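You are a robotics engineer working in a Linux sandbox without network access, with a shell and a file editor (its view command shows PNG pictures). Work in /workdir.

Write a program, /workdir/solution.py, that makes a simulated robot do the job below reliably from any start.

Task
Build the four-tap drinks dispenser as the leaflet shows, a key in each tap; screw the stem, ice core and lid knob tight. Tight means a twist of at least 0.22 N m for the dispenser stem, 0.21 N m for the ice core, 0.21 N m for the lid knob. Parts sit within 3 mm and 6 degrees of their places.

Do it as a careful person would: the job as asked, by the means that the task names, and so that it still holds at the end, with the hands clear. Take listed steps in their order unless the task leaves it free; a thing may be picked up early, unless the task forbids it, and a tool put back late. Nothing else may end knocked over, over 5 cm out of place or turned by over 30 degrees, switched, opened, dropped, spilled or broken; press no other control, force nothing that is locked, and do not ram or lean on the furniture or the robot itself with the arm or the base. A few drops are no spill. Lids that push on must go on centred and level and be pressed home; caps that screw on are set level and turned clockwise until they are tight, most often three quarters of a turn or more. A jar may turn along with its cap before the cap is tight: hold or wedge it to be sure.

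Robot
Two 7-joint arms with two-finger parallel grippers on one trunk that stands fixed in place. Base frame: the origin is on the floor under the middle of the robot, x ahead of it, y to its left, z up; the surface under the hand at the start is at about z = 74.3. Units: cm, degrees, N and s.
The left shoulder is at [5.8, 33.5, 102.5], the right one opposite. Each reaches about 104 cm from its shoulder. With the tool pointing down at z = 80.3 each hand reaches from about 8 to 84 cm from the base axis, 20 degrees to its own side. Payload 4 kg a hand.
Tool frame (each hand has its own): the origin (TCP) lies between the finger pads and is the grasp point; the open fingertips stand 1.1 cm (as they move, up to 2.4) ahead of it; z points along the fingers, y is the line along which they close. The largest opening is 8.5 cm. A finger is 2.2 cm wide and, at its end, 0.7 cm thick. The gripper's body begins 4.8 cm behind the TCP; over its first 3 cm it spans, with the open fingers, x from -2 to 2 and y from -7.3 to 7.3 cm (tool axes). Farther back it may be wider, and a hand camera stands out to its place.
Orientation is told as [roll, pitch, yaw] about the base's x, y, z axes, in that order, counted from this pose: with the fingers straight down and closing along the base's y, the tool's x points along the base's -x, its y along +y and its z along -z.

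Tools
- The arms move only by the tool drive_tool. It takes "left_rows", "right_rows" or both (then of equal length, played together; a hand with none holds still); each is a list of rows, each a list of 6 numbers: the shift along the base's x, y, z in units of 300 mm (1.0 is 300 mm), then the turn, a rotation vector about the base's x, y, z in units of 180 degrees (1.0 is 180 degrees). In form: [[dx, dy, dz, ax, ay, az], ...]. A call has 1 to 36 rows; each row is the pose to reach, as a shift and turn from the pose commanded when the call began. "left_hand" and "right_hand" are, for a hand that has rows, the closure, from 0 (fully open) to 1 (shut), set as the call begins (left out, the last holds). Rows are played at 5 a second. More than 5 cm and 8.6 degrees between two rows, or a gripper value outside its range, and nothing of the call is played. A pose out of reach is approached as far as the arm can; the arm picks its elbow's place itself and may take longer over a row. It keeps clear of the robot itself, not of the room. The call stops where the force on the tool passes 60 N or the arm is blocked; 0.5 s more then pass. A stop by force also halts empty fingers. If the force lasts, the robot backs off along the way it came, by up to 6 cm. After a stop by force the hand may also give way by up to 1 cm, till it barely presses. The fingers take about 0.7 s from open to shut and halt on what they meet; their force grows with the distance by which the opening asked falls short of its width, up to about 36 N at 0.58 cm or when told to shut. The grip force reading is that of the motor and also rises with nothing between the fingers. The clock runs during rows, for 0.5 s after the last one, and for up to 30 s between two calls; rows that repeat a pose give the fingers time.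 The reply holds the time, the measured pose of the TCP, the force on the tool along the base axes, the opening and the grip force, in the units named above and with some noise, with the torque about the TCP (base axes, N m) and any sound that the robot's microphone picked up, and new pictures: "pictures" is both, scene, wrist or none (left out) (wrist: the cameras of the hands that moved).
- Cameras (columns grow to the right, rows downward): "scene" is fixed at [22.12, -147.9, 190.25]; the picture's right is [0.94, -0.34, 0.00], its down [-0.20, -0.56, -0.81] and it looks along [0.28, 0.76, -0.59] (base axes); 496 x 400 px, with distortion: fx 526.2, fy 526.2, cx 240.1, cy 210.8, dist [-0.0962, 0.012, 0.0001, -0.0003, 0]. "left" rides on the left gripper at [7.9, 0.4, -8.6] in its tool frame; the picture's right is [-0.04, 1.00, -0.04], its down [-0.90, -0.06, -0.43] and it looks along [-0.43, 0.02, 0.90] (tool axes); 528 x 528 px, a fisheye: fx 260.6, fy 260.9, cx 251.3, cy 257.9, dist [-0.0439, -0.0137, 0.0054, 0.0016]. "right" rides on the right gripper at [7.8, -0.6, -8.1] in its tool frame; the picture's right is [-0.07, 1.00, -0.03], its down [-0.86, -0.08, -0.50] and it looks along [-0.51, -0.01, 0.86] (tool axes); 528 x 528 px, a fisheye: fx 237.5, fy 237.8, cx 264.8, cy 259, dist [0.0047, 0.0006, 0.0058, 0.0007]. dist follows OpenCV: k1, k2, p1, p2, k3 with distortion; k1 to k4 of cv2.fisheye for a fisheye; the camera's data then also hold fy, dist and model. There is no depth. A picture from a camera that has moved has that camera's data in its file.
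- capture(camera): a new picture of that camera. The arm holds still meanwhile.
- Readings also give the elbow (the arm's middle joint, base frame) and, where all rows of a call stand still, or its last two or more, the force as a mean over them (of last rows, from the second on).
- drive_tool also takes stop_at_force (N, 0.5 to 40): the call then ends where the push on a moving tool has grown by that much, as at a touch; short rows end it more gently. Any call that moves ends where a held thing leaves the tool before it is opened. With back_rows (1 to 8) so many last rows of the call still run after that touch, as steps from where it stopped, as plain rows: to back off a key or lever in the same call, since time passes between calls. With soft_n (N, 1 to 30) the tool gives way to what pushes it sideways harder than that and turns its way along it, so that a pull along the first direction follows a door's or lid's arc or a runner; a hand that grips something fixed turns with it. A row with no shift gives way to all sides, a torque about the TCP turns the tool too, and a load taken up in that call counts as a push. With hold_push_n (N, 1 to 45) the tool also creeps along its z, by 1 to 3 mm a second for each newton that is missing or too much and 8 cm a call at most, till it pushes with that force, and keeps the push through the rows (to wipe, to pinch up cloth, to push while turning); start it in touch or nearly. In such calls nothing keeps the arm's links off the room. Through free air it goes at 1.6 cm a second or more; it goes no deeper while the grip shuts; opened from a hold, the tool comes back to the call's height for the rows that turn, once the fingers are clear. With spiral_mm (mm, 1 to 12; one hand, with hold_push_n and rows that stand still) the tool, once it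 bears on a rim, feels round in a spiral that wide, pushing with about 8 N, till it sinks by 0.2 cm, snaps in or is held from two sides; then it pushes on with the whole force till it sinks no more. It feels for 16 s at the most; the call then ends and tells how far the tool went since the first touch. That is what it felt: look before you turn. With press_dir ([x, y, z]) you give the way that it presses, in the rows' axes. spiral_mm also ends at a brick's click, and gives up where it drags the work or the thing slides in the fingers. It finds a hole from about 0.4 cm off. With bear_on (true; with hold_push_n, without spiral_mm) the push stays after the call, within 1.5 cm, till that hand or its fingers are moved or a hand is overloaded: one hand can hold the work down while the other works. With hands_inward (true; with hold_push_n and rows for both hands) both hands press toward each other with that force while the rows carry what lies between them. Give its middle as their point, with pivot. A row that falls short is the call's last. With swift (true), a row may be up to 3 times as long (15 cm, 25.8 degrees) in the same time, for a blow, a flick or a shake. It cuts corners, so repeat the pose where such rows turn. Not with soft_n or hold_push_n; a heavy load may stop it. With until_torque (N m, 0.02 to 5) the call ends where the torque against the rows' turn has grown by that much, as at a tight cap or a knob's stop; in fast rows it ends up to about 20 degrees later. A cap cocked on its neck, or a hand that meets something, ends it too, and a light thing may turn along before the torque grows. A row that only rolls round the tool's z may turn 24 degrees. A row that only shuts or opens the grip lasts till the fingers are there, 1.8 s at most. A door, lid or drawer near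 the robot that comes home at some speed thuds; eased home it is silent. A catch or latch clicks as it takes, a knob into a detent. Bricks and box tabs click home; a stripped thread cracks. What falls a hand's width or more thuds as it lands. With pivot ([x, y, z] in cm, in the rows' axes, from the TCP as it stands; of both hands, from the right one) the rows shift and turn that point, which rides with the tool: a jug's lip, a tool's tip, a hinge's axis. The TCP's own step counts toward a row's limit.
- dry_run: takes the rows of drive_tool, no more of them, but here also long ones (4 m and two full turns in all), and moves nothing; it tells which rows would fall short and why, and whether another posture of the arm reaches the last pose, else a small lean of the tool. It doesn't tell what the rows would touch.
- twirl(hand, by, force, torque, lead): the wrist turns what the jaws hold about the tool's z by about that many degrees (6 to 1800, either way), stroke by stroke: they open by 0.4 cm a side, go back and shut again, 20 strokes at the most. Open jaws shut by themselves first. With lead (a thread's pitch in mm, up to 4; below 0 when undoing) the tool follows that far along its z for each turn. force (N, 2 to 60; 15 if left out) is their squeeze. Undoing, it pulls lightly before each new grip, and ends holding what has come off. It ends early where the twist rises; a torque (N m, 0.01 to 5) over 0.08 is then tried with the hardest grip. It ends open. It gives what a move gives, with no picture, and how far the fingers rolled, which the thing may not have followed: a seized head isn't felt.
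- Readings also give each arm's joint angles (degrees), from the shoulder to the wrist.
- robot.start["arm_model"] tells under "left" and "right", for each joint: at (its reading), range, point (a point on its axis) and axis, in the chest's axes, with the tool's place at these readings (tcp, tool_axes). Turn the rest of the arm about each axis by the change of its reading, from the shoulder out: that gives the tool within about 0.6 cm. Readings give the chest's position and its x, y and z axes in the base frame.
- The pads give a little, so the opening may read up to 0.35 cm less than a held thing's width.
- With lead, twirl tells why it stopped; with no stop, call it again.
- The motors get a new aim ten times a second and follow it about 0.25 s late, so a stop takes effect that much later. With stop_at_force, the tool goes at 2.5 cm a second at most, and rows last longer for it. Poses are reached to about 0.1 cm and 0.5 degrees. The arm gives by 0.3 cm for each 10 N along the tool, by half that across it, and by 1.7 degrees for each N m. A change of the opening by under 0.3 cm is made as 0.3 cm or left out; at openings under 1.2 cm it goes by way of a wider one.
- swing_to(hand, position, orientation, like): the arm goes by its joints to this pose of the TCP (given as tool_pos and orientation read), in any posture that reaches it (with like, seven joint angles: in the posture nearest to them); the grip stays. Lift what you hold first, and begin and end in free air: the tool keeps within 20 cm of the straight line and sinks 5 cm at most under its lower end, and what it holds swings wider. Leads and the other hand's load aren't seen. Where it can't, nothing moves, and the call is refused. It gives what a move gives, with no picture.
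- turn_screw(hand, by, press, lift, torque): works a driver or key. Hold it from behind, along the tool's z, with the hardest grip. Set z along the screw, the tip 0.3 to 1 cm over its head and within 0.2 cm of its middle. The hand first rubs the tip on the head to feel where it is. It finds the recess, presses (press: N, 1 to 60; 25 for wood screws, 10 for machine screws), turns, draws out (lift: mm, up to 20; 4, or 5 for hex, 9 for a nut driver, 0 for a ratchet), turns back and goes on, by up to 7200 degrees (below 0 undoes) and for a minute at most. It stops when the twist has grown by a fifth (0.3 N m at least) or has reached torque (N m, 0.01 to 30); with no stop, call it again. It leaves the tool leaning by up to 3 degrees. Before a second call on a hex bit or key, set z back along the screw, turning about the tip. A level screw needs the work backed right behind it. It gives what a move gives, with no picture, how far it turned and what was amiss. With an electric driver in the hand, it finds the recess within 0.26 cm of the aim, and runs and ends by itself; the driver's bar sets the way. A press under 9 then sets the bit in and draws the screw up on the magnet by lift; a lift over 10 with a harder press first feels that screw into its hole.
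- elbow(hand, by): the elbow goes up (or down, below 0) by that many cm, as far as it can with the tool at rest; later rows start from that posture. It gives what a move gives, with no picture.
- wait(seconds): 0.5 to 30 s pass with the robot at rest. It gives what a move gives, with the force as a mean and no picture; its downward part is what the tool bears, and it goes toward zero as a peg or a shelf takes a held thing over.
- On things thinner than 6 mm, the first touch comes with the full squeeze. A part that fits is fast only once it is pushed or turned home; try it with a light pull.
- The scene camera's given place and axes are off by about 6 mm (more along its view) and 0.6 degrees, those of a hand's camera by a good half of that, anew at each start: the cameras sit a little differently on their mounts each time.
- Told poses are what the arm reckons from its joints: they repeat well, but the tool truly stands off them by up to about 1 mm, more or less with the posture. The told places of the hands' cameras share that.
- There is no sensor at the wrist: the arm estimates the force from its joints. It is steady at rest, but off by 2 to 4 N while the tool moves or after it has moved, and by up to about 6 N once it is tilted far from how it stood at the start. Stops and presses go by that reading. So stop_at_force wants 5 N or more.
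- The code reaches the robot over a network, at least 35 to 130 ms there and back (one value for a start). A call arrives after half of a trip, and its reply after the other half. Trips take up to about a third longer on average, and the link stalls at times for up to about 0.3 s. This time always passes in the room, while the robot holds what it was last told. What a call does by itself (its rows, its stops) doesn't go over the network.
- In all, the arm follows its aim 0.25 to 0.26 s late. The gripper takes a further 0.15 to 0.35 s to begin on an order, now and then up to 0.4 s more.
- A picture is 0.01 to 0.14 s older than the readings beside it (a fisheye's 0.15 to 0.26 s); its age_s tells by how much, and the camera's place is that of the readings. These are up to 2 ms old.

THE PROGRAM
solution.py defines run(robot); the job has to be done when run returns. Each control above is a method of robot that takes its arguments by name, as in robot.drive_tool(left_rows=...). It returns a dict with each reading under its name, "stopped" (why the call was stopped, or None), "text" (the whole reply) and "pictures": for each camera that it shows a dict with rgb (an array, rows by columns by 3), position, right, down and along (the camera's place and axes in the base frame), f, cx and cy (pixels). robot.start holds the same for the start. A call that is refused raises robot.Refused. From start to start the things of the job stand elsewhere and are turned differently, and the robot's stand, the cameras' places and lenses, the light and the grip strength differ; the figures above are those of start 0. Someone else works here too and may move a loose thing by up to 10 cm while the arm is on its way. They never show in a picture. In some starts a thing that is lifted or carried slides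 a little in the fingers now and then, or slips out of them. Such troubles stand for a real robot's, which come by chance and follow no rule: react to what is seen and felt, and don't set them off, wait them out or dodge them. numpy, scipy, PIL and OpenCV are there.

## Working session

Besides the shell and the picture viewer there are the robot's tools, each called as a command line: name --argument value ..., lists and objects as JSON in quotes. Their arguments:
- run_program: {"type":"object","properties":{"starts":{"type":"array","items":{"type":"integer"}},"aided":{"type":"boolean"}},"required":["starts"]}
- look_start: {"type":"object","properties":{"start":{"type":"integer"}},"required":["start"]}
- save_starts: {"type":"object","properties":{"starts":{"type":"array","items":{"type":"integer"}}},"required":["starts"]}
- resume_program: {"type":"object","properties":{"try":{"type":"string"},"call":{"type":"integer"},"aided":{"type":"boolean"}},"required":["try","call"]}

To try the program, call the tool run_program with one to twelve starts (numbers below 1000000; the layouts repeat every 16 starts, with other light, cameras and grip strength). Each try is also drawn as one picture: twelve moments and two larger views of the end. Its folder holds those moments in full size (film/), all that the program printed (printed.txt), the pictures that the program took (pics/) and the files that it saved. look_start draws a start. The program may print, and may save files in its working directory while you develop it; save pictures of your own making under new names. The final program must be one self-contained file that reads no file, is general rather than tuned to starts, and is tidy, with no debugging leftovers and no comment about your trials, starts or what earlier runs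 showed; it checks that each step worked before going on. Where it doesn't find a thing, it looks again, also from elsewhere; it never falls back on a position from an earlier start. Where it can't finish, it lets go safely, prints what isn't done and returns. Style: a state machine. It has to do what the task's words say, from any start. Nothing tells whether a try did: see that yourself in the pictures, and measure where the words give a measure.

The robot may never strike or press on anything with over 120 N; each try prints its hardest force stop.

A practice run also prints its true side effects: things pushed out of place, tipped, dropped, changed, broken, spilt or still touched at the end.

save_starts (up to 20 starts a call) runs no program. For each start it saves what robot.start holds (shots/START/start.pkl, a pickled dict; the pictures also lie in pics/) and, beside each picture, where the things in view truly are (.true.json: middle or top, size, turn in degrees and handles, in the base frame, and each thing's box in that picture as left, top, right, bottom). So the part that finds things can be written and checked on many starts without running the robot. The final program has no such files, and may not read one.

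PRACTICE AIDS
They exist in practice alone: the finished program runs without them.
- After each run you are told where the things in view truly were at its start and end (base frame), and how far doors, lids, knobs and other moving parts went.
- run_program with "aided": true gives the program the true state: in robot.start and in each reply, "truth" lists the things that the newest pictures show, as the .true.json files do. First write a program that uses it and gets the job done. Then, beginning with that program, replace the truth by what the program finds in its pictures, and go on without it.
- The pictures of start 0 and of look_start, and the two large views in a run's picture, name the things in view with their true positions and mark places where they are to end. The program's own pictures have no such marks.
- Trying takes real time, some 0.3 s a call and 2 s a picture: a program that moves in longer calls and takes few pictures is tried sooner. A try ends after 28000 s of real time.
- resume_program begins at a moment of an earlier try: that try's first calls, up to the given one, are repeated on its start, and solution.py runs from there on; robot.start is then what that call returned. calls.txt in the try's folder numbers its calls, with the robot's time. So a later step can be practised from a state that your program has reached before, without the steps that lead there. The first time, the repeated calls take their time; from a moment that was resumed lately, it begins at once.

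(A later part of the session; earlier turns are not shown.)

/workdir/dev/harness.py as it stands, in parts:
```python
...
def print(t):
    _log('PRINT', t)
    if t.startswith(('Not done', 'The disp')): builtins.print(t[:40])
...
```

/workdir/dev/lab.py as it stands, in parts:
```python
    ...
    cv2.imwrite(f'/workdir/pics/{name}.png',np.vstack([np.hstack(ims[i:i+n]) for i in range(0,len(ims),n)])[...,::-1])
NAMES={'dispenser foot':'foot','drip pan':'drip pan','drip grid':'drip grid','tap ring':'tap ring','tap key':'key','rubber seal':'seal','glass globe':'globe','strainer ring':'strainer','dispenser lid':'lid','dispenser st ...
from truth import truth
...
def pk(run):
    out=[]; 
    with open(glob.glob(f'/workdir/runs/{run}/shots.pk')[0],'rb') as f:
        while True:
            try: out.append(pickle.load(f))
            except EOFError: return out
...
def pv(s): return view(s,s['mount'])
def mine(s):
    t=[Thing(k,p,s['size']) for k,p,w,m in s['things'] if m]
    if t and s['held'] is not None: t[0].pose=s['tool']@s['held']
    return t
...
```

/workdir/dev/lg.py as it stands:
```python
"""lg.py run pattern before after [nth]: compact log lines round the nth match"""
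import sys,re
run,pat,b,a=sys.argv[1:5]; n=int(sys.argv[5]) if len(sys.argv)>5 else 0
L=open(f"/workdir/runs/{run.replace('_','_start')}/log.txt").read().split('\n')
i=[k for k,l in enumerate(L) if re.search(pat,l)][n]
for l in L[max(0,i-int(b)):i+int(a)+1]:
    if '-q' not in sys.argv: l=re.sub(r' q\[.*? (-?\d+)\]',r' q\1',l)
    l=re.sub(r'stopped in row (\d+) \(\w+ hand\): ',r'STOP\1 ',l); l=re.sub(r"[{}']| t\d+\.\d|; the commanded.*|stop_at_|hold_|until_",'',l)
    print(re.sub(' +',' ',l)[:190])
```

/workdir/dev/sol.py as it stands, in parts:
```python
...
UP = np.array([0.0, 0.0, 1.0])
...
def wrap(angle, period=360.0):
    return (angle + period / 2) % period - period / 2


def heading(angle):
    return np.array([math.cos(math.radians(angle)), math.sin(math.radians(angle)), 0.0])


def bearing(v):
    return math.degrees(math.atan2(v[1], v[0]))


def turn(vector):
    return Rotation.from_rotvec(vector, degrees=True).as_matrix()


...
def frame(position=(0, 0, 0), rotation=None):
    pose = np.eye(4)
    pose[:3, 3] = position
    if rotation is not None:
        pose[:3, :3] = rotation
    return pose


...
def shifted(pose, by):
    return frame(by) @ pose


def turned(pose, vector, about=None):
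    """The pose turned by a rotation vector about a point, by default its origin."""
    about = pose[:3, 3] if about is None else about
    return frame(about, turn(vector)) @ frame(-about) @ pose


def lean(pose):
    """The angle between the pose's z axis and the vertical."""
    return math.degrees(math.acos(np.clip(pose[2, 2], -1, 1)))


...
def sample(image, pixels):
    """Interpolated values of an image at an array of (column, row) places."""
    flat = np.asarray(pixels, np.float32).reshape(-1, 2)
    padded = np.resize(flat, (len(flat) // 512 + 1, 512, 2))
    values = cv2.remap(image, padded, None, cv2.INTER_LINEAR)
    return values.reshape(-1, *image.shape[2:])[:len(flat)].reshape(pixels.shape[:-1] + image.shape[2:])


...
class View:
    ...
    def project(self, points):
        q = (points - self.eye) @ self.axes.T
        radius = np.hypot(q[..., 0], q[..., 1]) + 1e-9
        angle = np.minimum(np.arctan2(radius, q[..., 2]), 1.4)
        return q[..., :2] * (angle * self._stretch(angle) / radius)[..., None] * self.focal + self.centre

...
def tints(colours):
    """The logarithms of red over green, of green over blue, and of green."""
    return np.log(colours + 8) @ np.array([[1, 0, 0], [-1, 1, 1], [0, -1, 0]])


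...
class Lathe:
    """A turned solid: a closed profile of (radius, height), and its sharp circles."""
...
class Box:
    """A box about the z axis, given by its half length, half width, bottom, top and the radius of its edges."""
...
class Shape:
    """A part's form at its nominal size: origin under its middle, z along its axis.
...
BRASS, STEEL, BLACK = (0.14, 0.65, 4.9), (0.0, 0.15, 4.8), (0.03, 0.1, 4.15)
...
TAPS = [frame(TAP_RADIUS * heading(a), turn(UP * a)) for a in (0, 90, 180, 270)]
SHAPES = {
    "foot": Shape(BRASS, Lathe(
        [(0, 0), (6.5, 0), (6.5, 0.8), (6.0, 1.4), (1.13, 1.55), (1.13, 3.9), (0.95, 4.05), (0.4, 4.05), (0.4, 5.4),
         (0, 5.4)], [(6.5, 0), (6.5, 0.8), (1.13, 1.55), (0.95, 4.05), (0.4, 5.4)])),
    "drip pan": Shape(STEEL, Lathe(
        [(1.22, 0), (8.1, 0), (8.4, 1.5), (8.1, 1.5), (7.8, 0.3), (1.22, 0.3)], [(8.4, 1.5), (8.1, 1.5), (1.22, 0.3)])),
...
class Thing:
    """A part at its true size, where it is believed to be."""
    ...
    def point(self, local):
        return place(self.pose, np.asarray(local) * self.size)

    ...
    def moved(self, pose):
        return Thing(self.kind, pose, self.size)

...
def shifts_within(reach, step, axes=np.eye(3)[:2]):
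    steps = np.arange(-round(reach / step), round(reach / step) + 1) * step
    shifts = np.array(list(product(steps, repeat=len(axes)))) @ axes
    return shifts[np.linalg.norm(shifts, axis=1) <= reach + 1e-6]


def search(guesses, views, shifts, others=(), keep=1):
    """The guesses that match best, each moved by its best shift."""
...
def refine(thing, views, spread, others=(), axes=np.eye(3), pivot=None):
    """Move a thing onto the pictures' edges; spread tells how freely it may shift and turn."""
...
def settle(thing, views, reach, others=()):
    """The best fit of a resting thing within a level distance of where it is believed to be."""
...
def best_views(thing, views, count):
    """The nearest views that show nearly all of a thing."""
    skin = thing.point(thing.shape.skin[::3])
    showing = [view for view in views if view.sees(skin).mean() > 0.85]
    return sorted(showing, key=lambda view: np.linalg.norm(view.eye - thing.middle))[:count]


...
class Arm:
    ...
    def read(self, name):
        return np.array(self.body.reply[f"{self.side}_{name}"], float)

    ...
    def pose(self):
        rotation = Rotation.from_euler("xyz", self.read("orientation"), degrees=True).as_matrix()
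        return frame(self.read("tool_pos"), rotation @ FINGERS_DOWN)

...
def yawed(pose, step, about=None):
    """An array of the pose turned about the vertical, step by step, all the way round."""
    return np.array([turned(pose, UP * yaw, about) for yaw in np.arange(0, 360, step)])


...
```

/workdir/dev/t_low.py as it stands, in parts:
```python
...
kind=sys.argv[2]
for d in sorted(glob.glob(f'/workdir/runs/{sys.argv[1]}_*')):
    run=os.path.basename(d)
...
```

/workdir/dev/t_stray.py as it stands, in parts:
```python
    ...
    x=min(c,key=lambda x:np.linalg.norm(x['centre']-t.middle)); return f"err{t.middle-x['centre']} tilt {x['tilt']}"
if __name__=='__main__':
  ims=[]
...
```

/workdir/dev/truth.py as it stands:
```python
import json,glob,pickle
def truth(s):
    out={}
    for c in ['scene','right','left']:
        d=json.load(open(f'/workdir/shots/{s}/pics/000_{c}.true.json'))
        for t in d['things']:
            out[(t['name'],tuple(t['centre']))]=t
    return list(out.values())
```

View /workdir/pics/m.png

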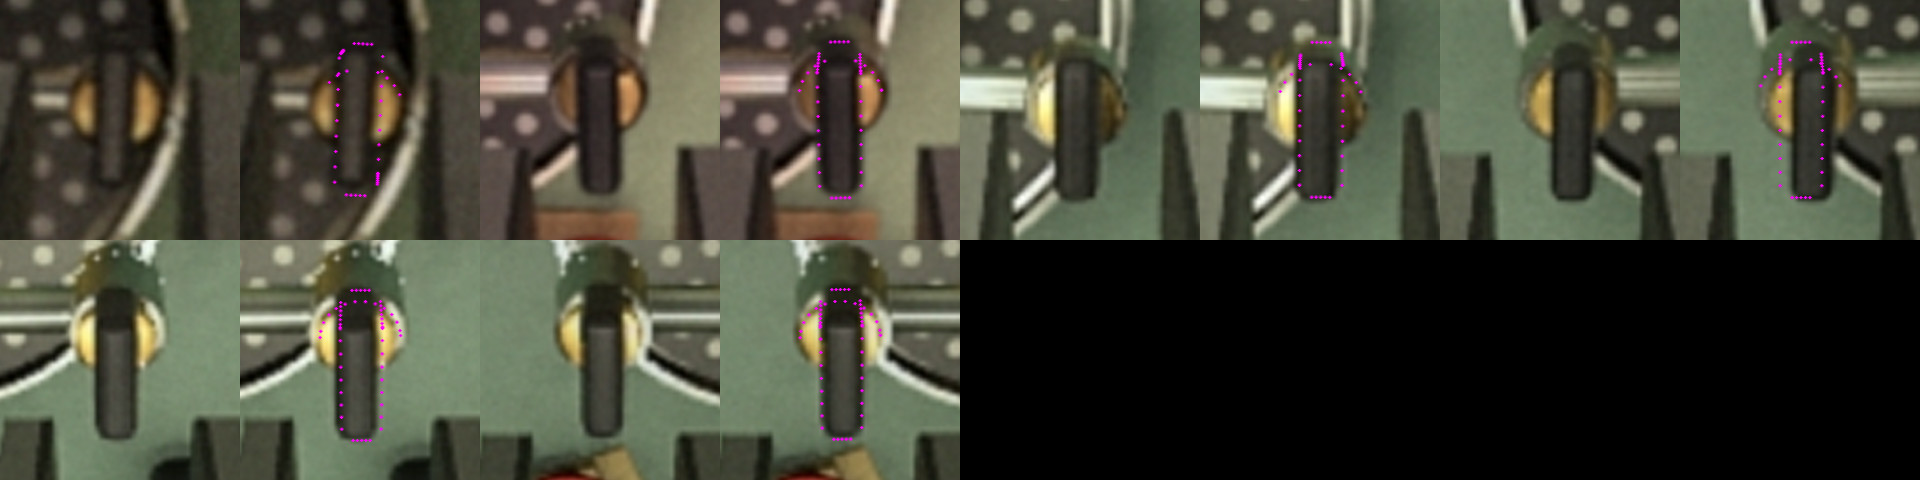

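```bash
cd /workdir/dev; cat > t_ins.py <<'E'
from lab import *
from multiprocessing import Pool
def keyshape(hl,hw,rc,zc,rnd=0.22):
    return Shape(BLACK, Box(hl, hw, 2.15, 3.55, rnd), Lathe([(0, 0), (0.46, 0), (0.46, 1.8), (rc, 1.8), (rc, zc), (0, zc)], [(0.46, 0), (rc, zc)]), folds=2, leans=(104, 81))
def one(d):
    run=os.path.basename(d); out=[]
    try: P=pk(run)
    except Exception: return out
    for n,s in enumerate(P):
        if not ((s['state']=='check' and s['kind'] in('ice core','knob') and s['goal'][2,3]>85) or (s['state']=='check' and s['kind']=='tap ring' and s['goal'][2,3]>80)): continue
        B=[Thing(k,p,s['size']) for k,p,w,m in s['things'] if w=='b' or m]; v=pv(s)
        tr=[t for t in s['truth'] or [] if t['name']=='tap ring']
        if not tr or tr[0]['centre'][2]<82: continue
        ring=[t for t in B if t.kind=='tap ring'][0]; above=[t for t in B[B.index(ring)+1:] if t.kind!='key']
        g=[ring.moved(turned(ring.pose,UP*a)) for a in np.arange(-45,45,1.)]
        r=settle(search(g,[v],shifts_within(.2,.1),above)[0],[v],.1,above)
        er=wrap(bearing(r.pose[:3,0])-tr[0]['yaw'],90)
        for tap in TAPS:
            base=frame(r.point(tap[:3,3]),(r.pose@tap)[:3,:3]@turn(UP*90))
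            off=abs(wrap(bearing(base[:3,3]-r.at)-bearing(v.eye-r.at)))
            if off>70: continue
            seat=shifted(base,1.9*r.size*UP)
            k=search([Thing('key',p,r.size) for p in yawed(seat,6)[:30]],[v],shifts_within(.2,.07),[r]+above)[0]
            k=refine(k,[v],np.array([.1,.1,0,0,0,5]),[r]+above)
            t=settle(Thing('tap',base,r.size),[v],.1,above)
            K=[x for x in s['truth'] if x['name']=='tap key' and np.linalg.norm(x['centre']-k.middle)<1]
            top=k.point(np.array([[x,0,3.3] for x in(-.3,0,.3)])); col=k.point(np.array([.58*heading(a)+2*UP for a in range(0,360,20)]))
            yel=np.percentile(tints(sample(v.smooth,v.project(col)))[:,1],85)
            out.append((run,n,s['kind'],r.match,er,off,k.match,t.match,wrap(bearing(k.pose[:3,0])-K[0]['yaw']-90,180) if K else None,yel))
    return out
if __name__=='__main__':
    if len(sys.argv)>2: SHAPES['key']=keyshape(*map(float,sys.argv[2:]))
    R=sum(Pool(4).map(one,sorted(glob.glob(f'/workdir/runs/{sys.argv[1]}_*'))),[])
    q=lambda a:np.percentile(a,[0,5,50,95,100])
    for kind in('tap ring','ice core','knob'):
        A=[r for r in R if r[2]==kind]; F=[r for r in A if r[8] is not None]; E=[r for r in A if r[8] is None]
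        print(kind,len(F),len(E),'ring m',q([r[3] for r in A]),'err',q([r[4] for r in A]))
        if F: print('  full: key',q([r[6] for r in F]),'key-tap',q([r[6]-r[7] for r in F]),'yaw',q([wrap(r[8],90) for r in F]),'yel',q([r[9] for r in F]))
        if E: print('  empty: key',q([r[6] for r in E]),'key-tap',q([r[6]-r[7] for r in E]),'yel',q([r[9] for r in E]))
E
nproc; time python t_ins.py '02[2-7]'; python t_ins.py '02[2-7]' 1.2 0.33 0.72 2.0
```

```text
2
tap ring 0 60 ring m [0.54 0.54 0.64 0.7  0.72] err [-1.08 -1.07 -0.    0.87  1.  ]
  empty: key [0.18 0.2  0.28 0.41 0.48] key-tap [-0.5  -0.5  -0.39 -0.13  0.14] yel [0.02 0.09 0.16 0.25 0.26]
ice core 37 1 ring m [0.2  0.22 0.27 0.4  0.41] err [-2.72 -1.39 -0.26  1.01  2.56]
  full: key [0.28 0.32 0.52 0.64 0.65] key-tap [0.22 0.27 0.44 0.62 0.65] yaw [-23.79  -5.14   0.26  13.06  22.65] yel [0.23 0.27 0.45 0.72 0.79]
  empty: key [0.36 0.36 0.36 0.36 0.36] key-tap [-0.18 -0.18 -0.18 -0.18 -0.18] yel [0.06 0.06 0.06 0.06 0.06]
knob 40 4 ring m [0.12 0.14 0.19 0.31 0.52] err [-14.56  -5.78  -0.07   2.69  11.28]
  full: key [0.19 0.31 0.43 0.59 0.65] key-tap [0.06 0.09 0.3  0.5  0.51] yaw [-30.28 -17.35   0.02  19.82  29.64] yel [0.14 0.21 0.39 0.59 0.64]
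  empty: key [0.31 0.31 0.34 0.35 0.35] key-tap [-0.37 -0.3   0.12  0.16  0.16] yel [0.08 0.08 0.1  0.19 0.21]
tap ring 0 60 ring m [0.54 0.54 0.64 0.7  0.72] err [-1.08 -1.07 -0.    0.87  1.  ]
  empty: key [0.2  0.24 0.32 0.44 0.47] key-tap [-0.45 -0.44 -0.33 -0.13  0.15] yel [0.02 0.08 0.16 0.24 0.27]
ice core 37 1 ring m [0.2  0.22 0.27 0.4  0.41] err [-2.72 -1.39 -0.26  1.01  2.56]
  full: key [0.23 0.27 0.45 0.58 0.59] key-tap [0.18 0.24 0.35 0.48 0.54] yaw [-19.04 -13.45   0.59  14.03  23.29] yel [0.14 0.24 0.44 0.73 0.79]
  empty: key [0.36 0.36 0.36 0.36 0.36] key-tap [-0.18 -0.18 -0.18 -0.18 -0.18] yel [0.1 0.1 0.1 0.1 0.1]
knob 41 3 ring m [0.12 0.14 0.19 0.31 0.52] err [-14.56  -5.78  -0.07   2.69  11.28]
  full: key [0.25 0.26 0.39 0.53 0.58] key-tap [0.09 0.12 0.24 0.43 0.44] yaw [-33.43 -29.57   0.23  20.69  31.22] yel [0.17 0.2  0.38 0.61 0.65]
  empty: key [0.28 0.28 0.28 0.36 0.37] key-tap [-0.34 -0.3   0.02  0.12  0.14] yel [0.08 0.08 0.09 0.1  0.1 ]
real	0m43.255s
user	1m20.769s
sys	0m1.931s
```

```bash
cd /workdir/dev; cat src/10_geometry.py | sed -n '/FINGERS_DOWN =/,$p'; python - <<'E'
import re
s=open('t_ins.py').read()
s=s.replace("if off>70: continue","if off>105: continue").replace("or (s['state']=='check' and s['kind']=='tap ring' and s['goal'][2,3]>80)","").replace("in('ice core','knob') and","in('ice core',) and")
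s=s[:s.index("    q=lambda")]+"    print(' '.join(f'{r[5]:.0f}:{r[6]:.2f},{r[7]:.2f},'+('E' if r[8] is None else f'{wrap(r[8],90):.0f}') for r in sorted(R,key=lambda r:r[5])))\n"
open('t_ins2.py','w').write(s)
E
python t_ins2.py '02[2-7]'
```

```text
FINGERS_DOWN = np.diag([-1.0, 1.0, -1.0])


class Setback(Exception):
    """A step did not work and has to be tried anew."""


class Slipped(Setback):
    """The held part has left the fingers."""


# ---------------------------------------------------------------- geometry

def unit(v):
    return v / (np.linalg.norm(v, axis=-1, keepdims=True) + 1e-12)


def wrap(angle, period=360.0):
    return (angle + period / 2) % period - period / 2


def heading(angle):
    return np.array([math.cos(math.radians(angle)), math.sin(math.radians(angle)), 0.0])


def bearing(v):
    return math.degrees(math.atan2(v[1], v[0]))


def turn(vector):
    return Rotation.from_rotvec(vector, degrees=True).as_matrix()


def turn_vector(matrix):
    return Rotation.from_matrix(matrix).as_rotvec(degrees=True)


def frame(position=(0, 0, 0), rotation=None):
    pose = np.eye(4)
    pose[:3, 3] = position
    if rotation is not None:
        pose[:3, :3] = rotation
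    return pose


def place(pose, points):
    return np.asarray(points, float) @ pose[:3, :3].T + pose[:3, 3]


def shifted(pose, by):
    return frame(by) @ pose


def turned(pose, vector, about=None):
    """The pose turned by a rotation vector about a point, by default its origin."""
    about = pose[:3, 3] if about is None else about
    return frame(about, turn(vector)) @ frame(-about) @ pose


def lean(pose):
    """The angle between the pose's z axis and the vertical."""
    return math.degrees(math.acos(np.clip(pose[2, 2], -1, 1)))


def uprighted(pose, about=None):
    return turned(pose, unit(np.cross(pose[:3, 2], UP)) * lean(pose), about)


def apart(a, b):
    """The level distance between two poses."""
    return float(np.linalg.norm(a[:2, 3] - b[:2, 3]))


def pivot_between(a, b):
    """Where the vertical axis stands about which one pose has turned into another."""
    change = b @ np.linalg.inv(a)
    rotation = uprighted(change)[:2, :2]
    return np.linalg.solve(np.eye(2) - rotation, b[:2, 3] - rotation @ a[:2, 3])


def tool_axes(yaw, tilt=0.0):
    """Fingers down, tilted about the closing line so that the camera rises, then yawed."""
    return turn(UP * yaw) @ turn([0, tilt, 0]) @ FINGERS_DOWN


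def sample(image, pixels):
    """Interpolated values of an image at an array of (column, row) places."""
    flat = np.asarray(pixels, np.float32).reshape(-1, 2)
    padded = np.resize(flat, (len(flat) // 512 + 1, 512, 2))
    values = cv2.remap(image, padded, None, cv2.INTER_LINEAR)
    return values.reshape(-1, *image.shape[2:])[:len(flat)].reshape(pixels.shape[:-1] + image.shape[2:])


# ---------------------------------------------------------------- the gripper's shape

FULL_GAP = 8.5
WRIST_BACK = 31.0


def fingertip(gap):
    """How far the fingertips stand ahead of the TCP at this opening."""
    return math.sqrt(5.715 ** 2 - (gap / 2 - 0.52) ** 2) - 3.27


@lru_cache(maxsize=None)
def hand_balls(gap):
    """Balls (x, y, z, radius) in the tool frame that fill the hand and the wrist."""
    half, tip = gap / 2, fingertip(gap)
    finger = [(x, half + 0.37, tip - z, 0.42) for x in (-0.75, 0, 0.75) for z in np.linspace(0.35, 3.5, 6)]
    finger += [(0, half + 0.7, tip - z, 0.7) for z in (1.4, 2.3, 3.2)]
    for (y0, z0), (y1, z1), xs in (((half + 0.8, tip - 4.5), (1.3, -7.7), (-1.25, 0, 1.25)),
                                   ((half + 2.2, tip - 4.8), (6.0, tip - 9.0), (-0.7, 0.7))):
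        finger += [(x, y0 + (y1 - y0) * t, z0 + (z1 - z0) * t, 0.8) for x in xs for t in np.linspace(0, 1, 5)]
    finger += [(0, 0.9, -6.8, 2.1), (0, 3.2, -8.3, 2.0), (6.8, 3.0, -15.3, 2.2)]
    body = [(0, 0, -10.0, 3.2), (-4.2, 0, -10.0, 2.4), (6.8, 0, -15.3, 2.2), (8.2, 0, -9.9, 2.3)]
    body += [(0, 0, -z, 4.2) for z in (12.5, 16, 20, 24)] + [(0, 0, -28, 5.0), (0, 0, -WRIST_BACK, 6.0)]
    return np.array(finger + [(x, -y, z, r) for x, y, z, r in finger] + body)


# ---------------------------------------------------------------- clearances

def room_at(points, pillars):
    """The level distance from points to the nearest of the pillars (x, y, radius, top)."""
    room = np.full(points.shape[:-1], np.inf)
    for x, y, radius, _ in pillars:
        room = np.minimum(room, np.hypot(points[..., 0] - x, points[..., 1] - y) - radius)
    return room


def ball_gaps(poses, balls, pillars):
    """For each pose, ball and nearby pillar: how far beside it, and how far above it, the ball's middle is."""
    middles = (np.einsum("nij,bj->nbi", poses[:, :3, :3], balls[:, :3]) + poses[:, None, :3, 3]).astype(np.float32)
    beside = cKDTree(middles[:, ::3, :2].reshape(-1, 2)).query(pillars[:, :2])[0] - pillars[:, 2]
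    x, y, radius, top = pillars[beside <= max(beside.min(), 0) + 18].T.astype(np.float32)
    return np.maximum(np.hypot(middles[..., :1] - x, middles[..., 1:2] - y) - radius, 0), middles[..., 2:] - top


def clearance(poses, balls, pillars):
    """For each pose, the least distance between the balls that ride with it and the pillars."""
    beside, above = ball_gaps(poses, balls, pillars)
    return (np.hypot(beside, np.maximum(above, 0)).min(2) - balls[:, 3]).min(1)


def lift_needed(poses, balls, pillars, margin):
    """How far each pose has to rise for its balls to clear the pillars by the margin."""
    beside, above = ball_gaps(poses, balls, pillars)
    overlap = (balls[:, 3:] + margin) ** 2 - beside ** 2
    return np.where(overlap > 0, np.sqrt(np.abs(overlap)) - above, -np.inf).max((1, 2))


1:0.50,0.09,2 2:0.65,0.00,-1 2:0.45,-0.02,0 2:0.57,-0.05,1 2:0.54,0.04,-1 3:0.30,-0.08,-22 3:0.52,0.02,1 3:0.59,0.05,-0 6:0.50,0.05,4 8:0.42,0.09,-1 10:0.52,0.19,12 19:0.39,0.07,1 19:0.28,0.01,19 20:0.32,-0.05,-24 24:0.38,0.16,23 27:0.53,-0.00,-0 30:0.33,0.05,-0 33:0.50,0.10,1 37:0.46,0.12,1 37:0.36,0.55,E 37:0.44,0.09,1 40:0.51,0.13,0 43:0.50,0.08,1 43:0.49,0.15,2 44:0.61,0.07,-0 44:0.43,0.05,-1 46:0.52,0.04,0 46:0.64,0.02,0 47:0.56,0.12,0 47:0.60,0.22,0 50:0.62,0.17,1 53:0.61,0.17,-1 53:0.62,0.11,0 53:0.56,0.19,-0 57:0.58,0.12,-1 60:0.60,0.01,1 63:0.64,0.13,1 66:0.65,0.18,1 70:0.63,0.15,-1 71:0.50,0.08,5 71:0.64,0.07,0 80:0.65,0.15,-1 82:0.60,0.08,0 84:0.66,0.18,-1 87:0.68,0.21,-0 87:0.63,0.19,-1 87:0.62,0.13,1 88:0.67,0.19,-1 88:0.66,0.24,-1 88:0.43,0.22,9 88:0.59,0.11,-2 89:0.57,0.25,1 91:0.63,0.24,-3 92:0.60,0.15,2 92:0.65,0.21,0 92:0.58,0.24,2 92:0.61,0.10,1 93:0.58,0.08,-1 93:0.51,0.13,1 93:0.67,0.22,2 96:0.52,0.16,-0 98:0.43,0.18,-2 100:0.51,0.24,-2
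```

```bash
cd /workdir/dev; cat > t_ins3.py <<'E'
from lab import *
from multiprocessing import Pool
from t_ins import keyshape
def one(d):
    run=os.path.basename(d); out=[]
    try: P=pk(run)
    except Exception: return out
    for n,s in enumerate(P):
        if not (s['state'] in('check','aim') and s['kind']=='key' and s['goal'][2,3]>82): continue
        B=[Thing(k,p,s['size']) for k,p,w,m in s['things'] if w=='b']; v=pv(s); z=s['size']
        seat=s['goal'] if s['state']=='check' else P[min(n+1,len(P)-1)]['goal']
        if seat is None: continue
        O=mine(s) if s['state']=='aim' else []
        for dz in ((0,-1.0) if s['state']=='check' else (0,)):
            st=shifted(seat,dz*UP)
            k=search([Thing('key',p,z) for p in yawed(st,6)[:30]],[v],shifts_within(.2,.07),B[4:5]*(dz==0)+O)[0]
            k=refine(k,[v],np.array([.1,.1,0,0,0,5]),B[4:5]*(dz==0)+O)
            k0=settle(Thing('key',st,z),[v],.2,B[4:5]*(dz==0)+O)
            t=settle(Thing('tap',shifted(seat,-1.9*z*UP),z),[v],.2,O)
            out.append((run,n,s['state']+str(dz),k.match,k0.match,t.match))
    return out
if __name__=='__main__':
    if len(sys.argv)>2: SHAPES['key']=keyshape(*map(float,sys.argv[2:]))
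    R=sum(Pool(2).map(one,sorted(glob.glob(f'/workdir/runs/{sys.argv[1]}_*'))),[])
    q=lambda a:np.percentile(a,[0,2,50,98,100])
    for kind in('check0','check-1.0','aim0'):
        A=np.array([r[3:] for r in R if r[2]==kind]); print(kind,len(A),'any yaw',q(A[:,0]),'in place',q(A[:,1]),'tap',q(A[:,2]),'diff',q(A[:,0]-A[:,2]))
E
python t_ins3.py '02[2-7]'; python t_ins3.py '02[2-7]' 1.2 0.33 0.72 2.0
```

```text
check0 121 any yaw [0.22 0.41 0.58 0.66 0.67] in place [0.23 0.43 0.58 0.66 0.67] tap [0.06 0.08 0.15 0.26 0.32] diff [0.02 0.23 0.42 0.52 0.55]
check-1.0 121 any yaw [0.22 0.23 0.36 0.57 0.58] in place [0.23 0.24 0.36 0.56 0.58] tap [0.06 0.08 0.15 0.26 0.32] diff [-0.03  0.03  0.21  0.44  0.46]
aim0 126 any yaw [-0.05  0.01  0.21  0.43  0.52] in place [-0.06 -0.02  0.15  0.39  0.49] tap [0.15 0.4  0.59 0.77 0.8 ] diff [-0.74 -0.64 -0.38 -0.1   0.35]
check0 121 any yaw [0.35 0.4  0.52 0.57 0.59] in place [0.34 0.39 0.51 0.58 0.62] tap [0.06 0.08 0.15 0.26 0.32] diff [0.15 0.21 0.36 0.44 0.45]
check-1.0 121 any yaw [0.2  0.21 0.32 0.49 0.51] in place [0.14 0.19 0.31 0.48 0.51] tap [0.06 0.08 0.15 0.26 0.32] diff [0.   0.04 0.16 0.34 0.36]
aim0 126 any yaw [0.18 0.22 0.33 0.45 0.49] in place [0.14 0.18 0.29 0.41 0.47] tap [0.15 0.4  0.59 0.77 0.8 ] diff [-0.48 -0.43 -0.25 -0.08  0.24]
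```

```bash
cd /workdir/dev; cat > t_ins4.py <<'E'
from lab import *
from t_ins import keyshape
D=[]
for d in sorted(glob.glob('/workdir/runs/027_*')):
    for s in pk(os.path.basename(d)):
        if s['kind']=='key' and ((s['state']=='check' and s['goal'][2,3]>82) or s['state']=='approach'):
            t=mine(s)[0]; v=pv(s)
            if best_views(t,[v],1) and any(x['name']=='tap key' and np.linalg.norm(x['centre']-t.middle)<.6 for x in s['truth']):
                D.append((s['state'],t,v,[Thing(k,p,s['size']) for k,p,w,m in s['things'] if k in('tap ring','key block')]))
print(len(D))
old=SHAPES['key']
for a in (None,(1.2,.33,.72,2.0),(1.2,.33,.76,2.0),(1.2,.33,.68,2.1),(1.2,.33,.74,2.15),(1.22,.35,.76,1.9),(1.2,.35,.72,2.0,.3)):
    SHAPES['key']=keyshape(*a) if a else old
    print(a,*[f"{st} {np.percentile([settle(t,[v],.3,o).match for s,t,v,o in D if s==st],[0,5,50])}" for st in('check','approach')])
E
python t_ins4.py
```

```text
133
None check [0.23 0.43 0.6 ] approach [0.35 0.58 0.65]
(1.2, 0.33, 0.72, 2.0) check [0.34 0.41 0.51] approach [0.39 0.52 0.57]
(1.2, 0.33, 0.76, 2.0) check [0.3  0.42 0.52] approach [0.36 0.52 0.58]
(1.2, 0.33, 0.68, 2.1) check [0.28 0.39 0.49] approach [0.4  0.5  0.55]
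(1.2, 0.33, 0.74, 2.15) check [0.34 0.41 0.51] approach [0.35 0.54 0.58]
(1.22, 0.35, 0.76, 1.9) check [0.29 0.39 0.51] approach [0.3  0.52 0.58]
(1.2, 0.35, 0.72, 2.0, 0.3) check [0.25 0.37 0.49] approach [0.34 0.47 0.55]
```

```bash
cd /workdir/dev; cat > t_lid2.py <<'E'
from lab import *
import sys
for d in sorted(glob.glob(f'/workdir/runs/{sys.argv[1]}_*')):
    run=os.path.basename(d)
    try: P=pk(run)
    except Exception: continue
    for n,s in enumerate(P):
        if s['kind']=='lid' and s['state']=='check' and s['goal'][2,3]>90:
            T={NAMES.get(t['name'],t['name']):t for t in s['truth'] or []}
            lid=mine(s)[0]; v=pv(s); lid.pose=shifted(lid.pose,0.05*UP)
            a=refine(settle(lid,[v],0.6),[v],np.array([.2,.2,.3,1,1,0]))
            G=[lid.moved(turned(lid.pose,4*heading(a),lid.at+4.3*heading(a-90))) for a in range(0,360,30)]
            F=[refine(g,[v],np.array([.2,.2,.3,1,1,0])) for g in search(G,[v],shifts_within(.6,.07),keep=3)]
            b=max(F,key=lambda f:f.match)
            print(run[:3],run[9:],'tilt',T['lid']['tilt'],f'level {a.match:.2f}/{lean(a.pose):.1f} cocked {b.match:.2f}/{lean(b.pose):.1f}',end=' | ')
E
python t_lid2.py '02[2-7]'
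```

```text
022 0 tilt 0 level 0.70/0.3 cocked 0.66/2.7 | 022 1 tilt 0 level 0.79/0.2 cocked 0.74/2.5 | 022 2 tilt 0 level 0.74/0.3 cocked 0.70/2.6 | 022 3 tilt 0 level 0.68/0.1 cocked 0.64/3.3 | 022 4 tilt 0 level 0.66/0.2 cocked 0.59/2.7 | 023 10 tilt 0 level 0.68/0.3 cocked 0.63/2.8 | 023 11 tilt 0 level 0.64/0.8 cocked 0.60/3.1 | 023 12 tilt 0 level 0.68/0.3 cocked 0.61/3.1 | 023 13 tilt 0 level 0.62/0.5 cocked 0.54/4.2 | 023 14 tilt 0 level 0.65/0.2 cocked 0.55/2.7 | 023 7 tilt 0 level 0.66/0.4 cocked 0.62/2.9 | 023 9 tilt 0 level 0.68/0.3 cocked 0.66/3.2 | 026 1 tilt 4 level 0.53/0.4 cocked 0.68/3.9 | 026 8 tilt 0 level 0.73/0.2 cocked 0.65/3.0 | 027 16 tilt 0 level 0.64/0.1 cocked 0.61/2.7 | 027 18 tilt 0 level 0.67/0.4 cocked 0.63/2.3 | 027 19 tilt 4 level 0.60/0.6 cocked 0.72/4.2 | 027 20 tilt 0 level 0.72/0.2 cocked 0.71/2.0 | 027 21 tilt 0 level 0.72/0.2 cocked 0.64/3.4 | 027 22 tilt 0 level 0.72/0.5 cocked 0.64/2.5 | 027 23 tilt 0 level 0.63/0.3 cocked 0.59/3.3 | 027 24 tilt 4 level 0.47/1.1 cocked 0.64/3.7 | 027 25 tilt 4 level 0.52/0.4 cocked 0.72/4.4 | 027 29 tilt 0 level 0.70/0.4 cocked 0.65/3.4 | 027 31 tilt 0 level 0.62/0.4 cocked 0.58/2.7 | 
```

```bash
cd /workdir/dev; python t_low.py '02[237]' seal | cut -c1-75 | paste - - | column -t -s$'\t'; python lg.py 027_20 'PLAN seal' 0 22 | grep -v fit | tail -9 | cut -c1-230
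```

```text
 c147 r 3 push_n: 8 spiral_mm: 3 press_dir: [0 0 -1] [54.0 -61.62 90.35] [0.1 0.3 164.6] F[-0.8 2.9 -0.2] T[-0.48 0.07 -0.13] g4.72/41.7 q-6 STOP3 it sank and bears again or is held from two
 c148 r 4 [53.99 -61.62 90.35] [0.1 0.3 164.6] F[-0.1 3.5 -1.2] T[-0.49 0.05 -0.14] g5.88/0.1 q-6 
 c149 r 4 [54.04 -61.58 94.34] [0.1 0.3 164.6] F[-0.9 1.3 -1.2] T[-0.24 -0.02 -0.32] g5.88/0.0 q-5 
 c150 r 9 [37.99 -64.99 107.99] [-0.1 4.8 140.2] F[0.8 2.5 0.5] T[-0.44 0.2 -0.27] g5.88/0.1 q-8 
PLAN globe left [90.77 26.24 74.44] -> spot [72. 9.5 74.44] tilt 38 cost 2.2
 c151 l 21 [87.07 22.83 86.86] [-0.3 37.9 149.9] F[0.2 0.4 0.6] T[-0.01 0.1 -0.04] g6.53/0.0 q41 
 c152 l 4 [87.07 22.85 86.87] [0.3 38.0 150.2] F[0.3 0.2 0.8] T[-0.02 0.2 0.07] g2.52/0.2 q42 
 c153 l 4 force: 12 [87.05 22.84 82.86] [0.4 38.0 150.3] F[-0.1 0.2 1.9] T[0.14 0.1 -0.03] g2.52/0.1 q43 
 c154 l 6 [87.07 22.83 82.92] [-0.1 37.9 149.9] F[0.6 -0.6 2.6] T[0.08 0.04 0.17] g0.68/41.8 q43 bash: column: command not found
```

```bash
cd /workdir/dev; python t_low.py '02[237]' seal | cut -c1-60 | paste - - ; python t_low.py '02[237]' 'tap ring' | cut -c1-60 | grep '|' | paste - - 
```

```text
022 0 [0.07 0.1  0.03]  	022 1 [ 0.04 -0.05  0.01]  
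022 2 [0.04 0.13 1.81]  	022 2 [ 0.04 -0.04  2.17]  
022 2 [0.25 0.31 0.1 ]  	022 3 [-0.02  0.02  0.08]  
022 4 [-0.02 -0.    0.12]  	022 5 [0.05 0.05 2.35]  
022 5 [ 0.03 -0.02 -0.09]  	023 10 [-0.02 -0.02 -0.12]  
023 11 [-0.06  0.06  2.33]  	023 11 [ 0.01 -0.05 -0.  ]  
023 12 [-0.01 -0.02  0.11]  	023 13 [-0.    0.04  0.94]  
023 13 [0.01 0.07 0.93]  	023 13 [0.14 0.04 2.5 ]  
023 13 [-0.35 -0.14  0.01]  	023 14 [ 0.01 -0.06 -0.  ]  
023 6 [-0.03  0.01  2.28]  	023 6 [-0.01 -0.04  2.25]  
023 6 [ 0.16 -0.09  2.3 ]  	023 6 [-0.19 -0.09  2.26]  
023 6 [ 0.34 -0.02  2.26]  	023 6 [ -3.54 -12.65  14.14]  
023 6 [-0.03  0.04 -0.03]  	023 6 [-0.07  0.01  2.24]  
023 6 [-0.01  0.08  2.25]  	023 6 [ 0.13 -0.05  2.3 ]  
023 6 [-0.21  0.05  2.3 ]  	023 6 [0.35 0.04 2.27]  
023 6 [ -3.56 -12.48  13.9 ]  	023 6 [ 0.02  0.01 -0.23]  
023 6 [-0.07 -0.05  2.23]  	023 6 [ -3.18 -12.64  14.11]  
023 6 [ 0.24  0.04 -0.1 ]  	023 7 [-0.04 -0.04  0.07]  
023 9 [-0.02  0.03  0.11]  	027 16 [-0.07  0.    0.65]  
027 18 [0.   0.07 0.89]   | [-0.07 -0.06  0.02] F1.9 1.6 -1.	027 19 [-0.01  0.02  0.09]  
027 20 [-0.02 -0.05  0.99]   | [-0.08  0.    0.03] F-0.8 2.9	027 21 [-0.06 -0.01  0.04]  
027 22 [-0.05  0.01 -0.04]  	027 23 [0.   0.03 0.9 ]   | [-0.13 -0.03  0.02] F-0.1 -1.3 1
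027 24 [-0.01 -0.01  0.89]   | [0.01 0.07 0.03] F-3.8 -0.2 9	027 25 [-0.03  0.11  1.04]   | [-0.07  0.08  0.12] F0.2 -0.1
027 29 [ 0.01 -0.04  2.55]   | [-0.21  0.19  0.12] F0.2 -1.7	027 31 [ 0.   -0.14  2.3 ]   | [-0.08  0.11  0.01] F-1.3 1.6
022 0 [ 0.04 -0.01  4.59]   | [-0.05 -0.05  0.3 ] F-0.1 0.4 	023 11 [ 0.03 -0.08  2.83]   | [-0.06  0.01  0.03] F0.6 -2.1
023 13 [ 0.03 -0.02  3.15]   | [ 0.02 -0.02  0.06] F0.6 -0.9	023 14 [ 0.02 -0.    4.29]   | [0.   0.15 0.01] F-1.6 0.4 0.
027 24 [0.   0.08 2.95]   | [-0.07  0.08 -0.02] F5.2 -2.5 4.	027 29 [ 0.04 -0.03  4.58]   | [-0.12 -0.04  0.02] F3.8 -2.1
```

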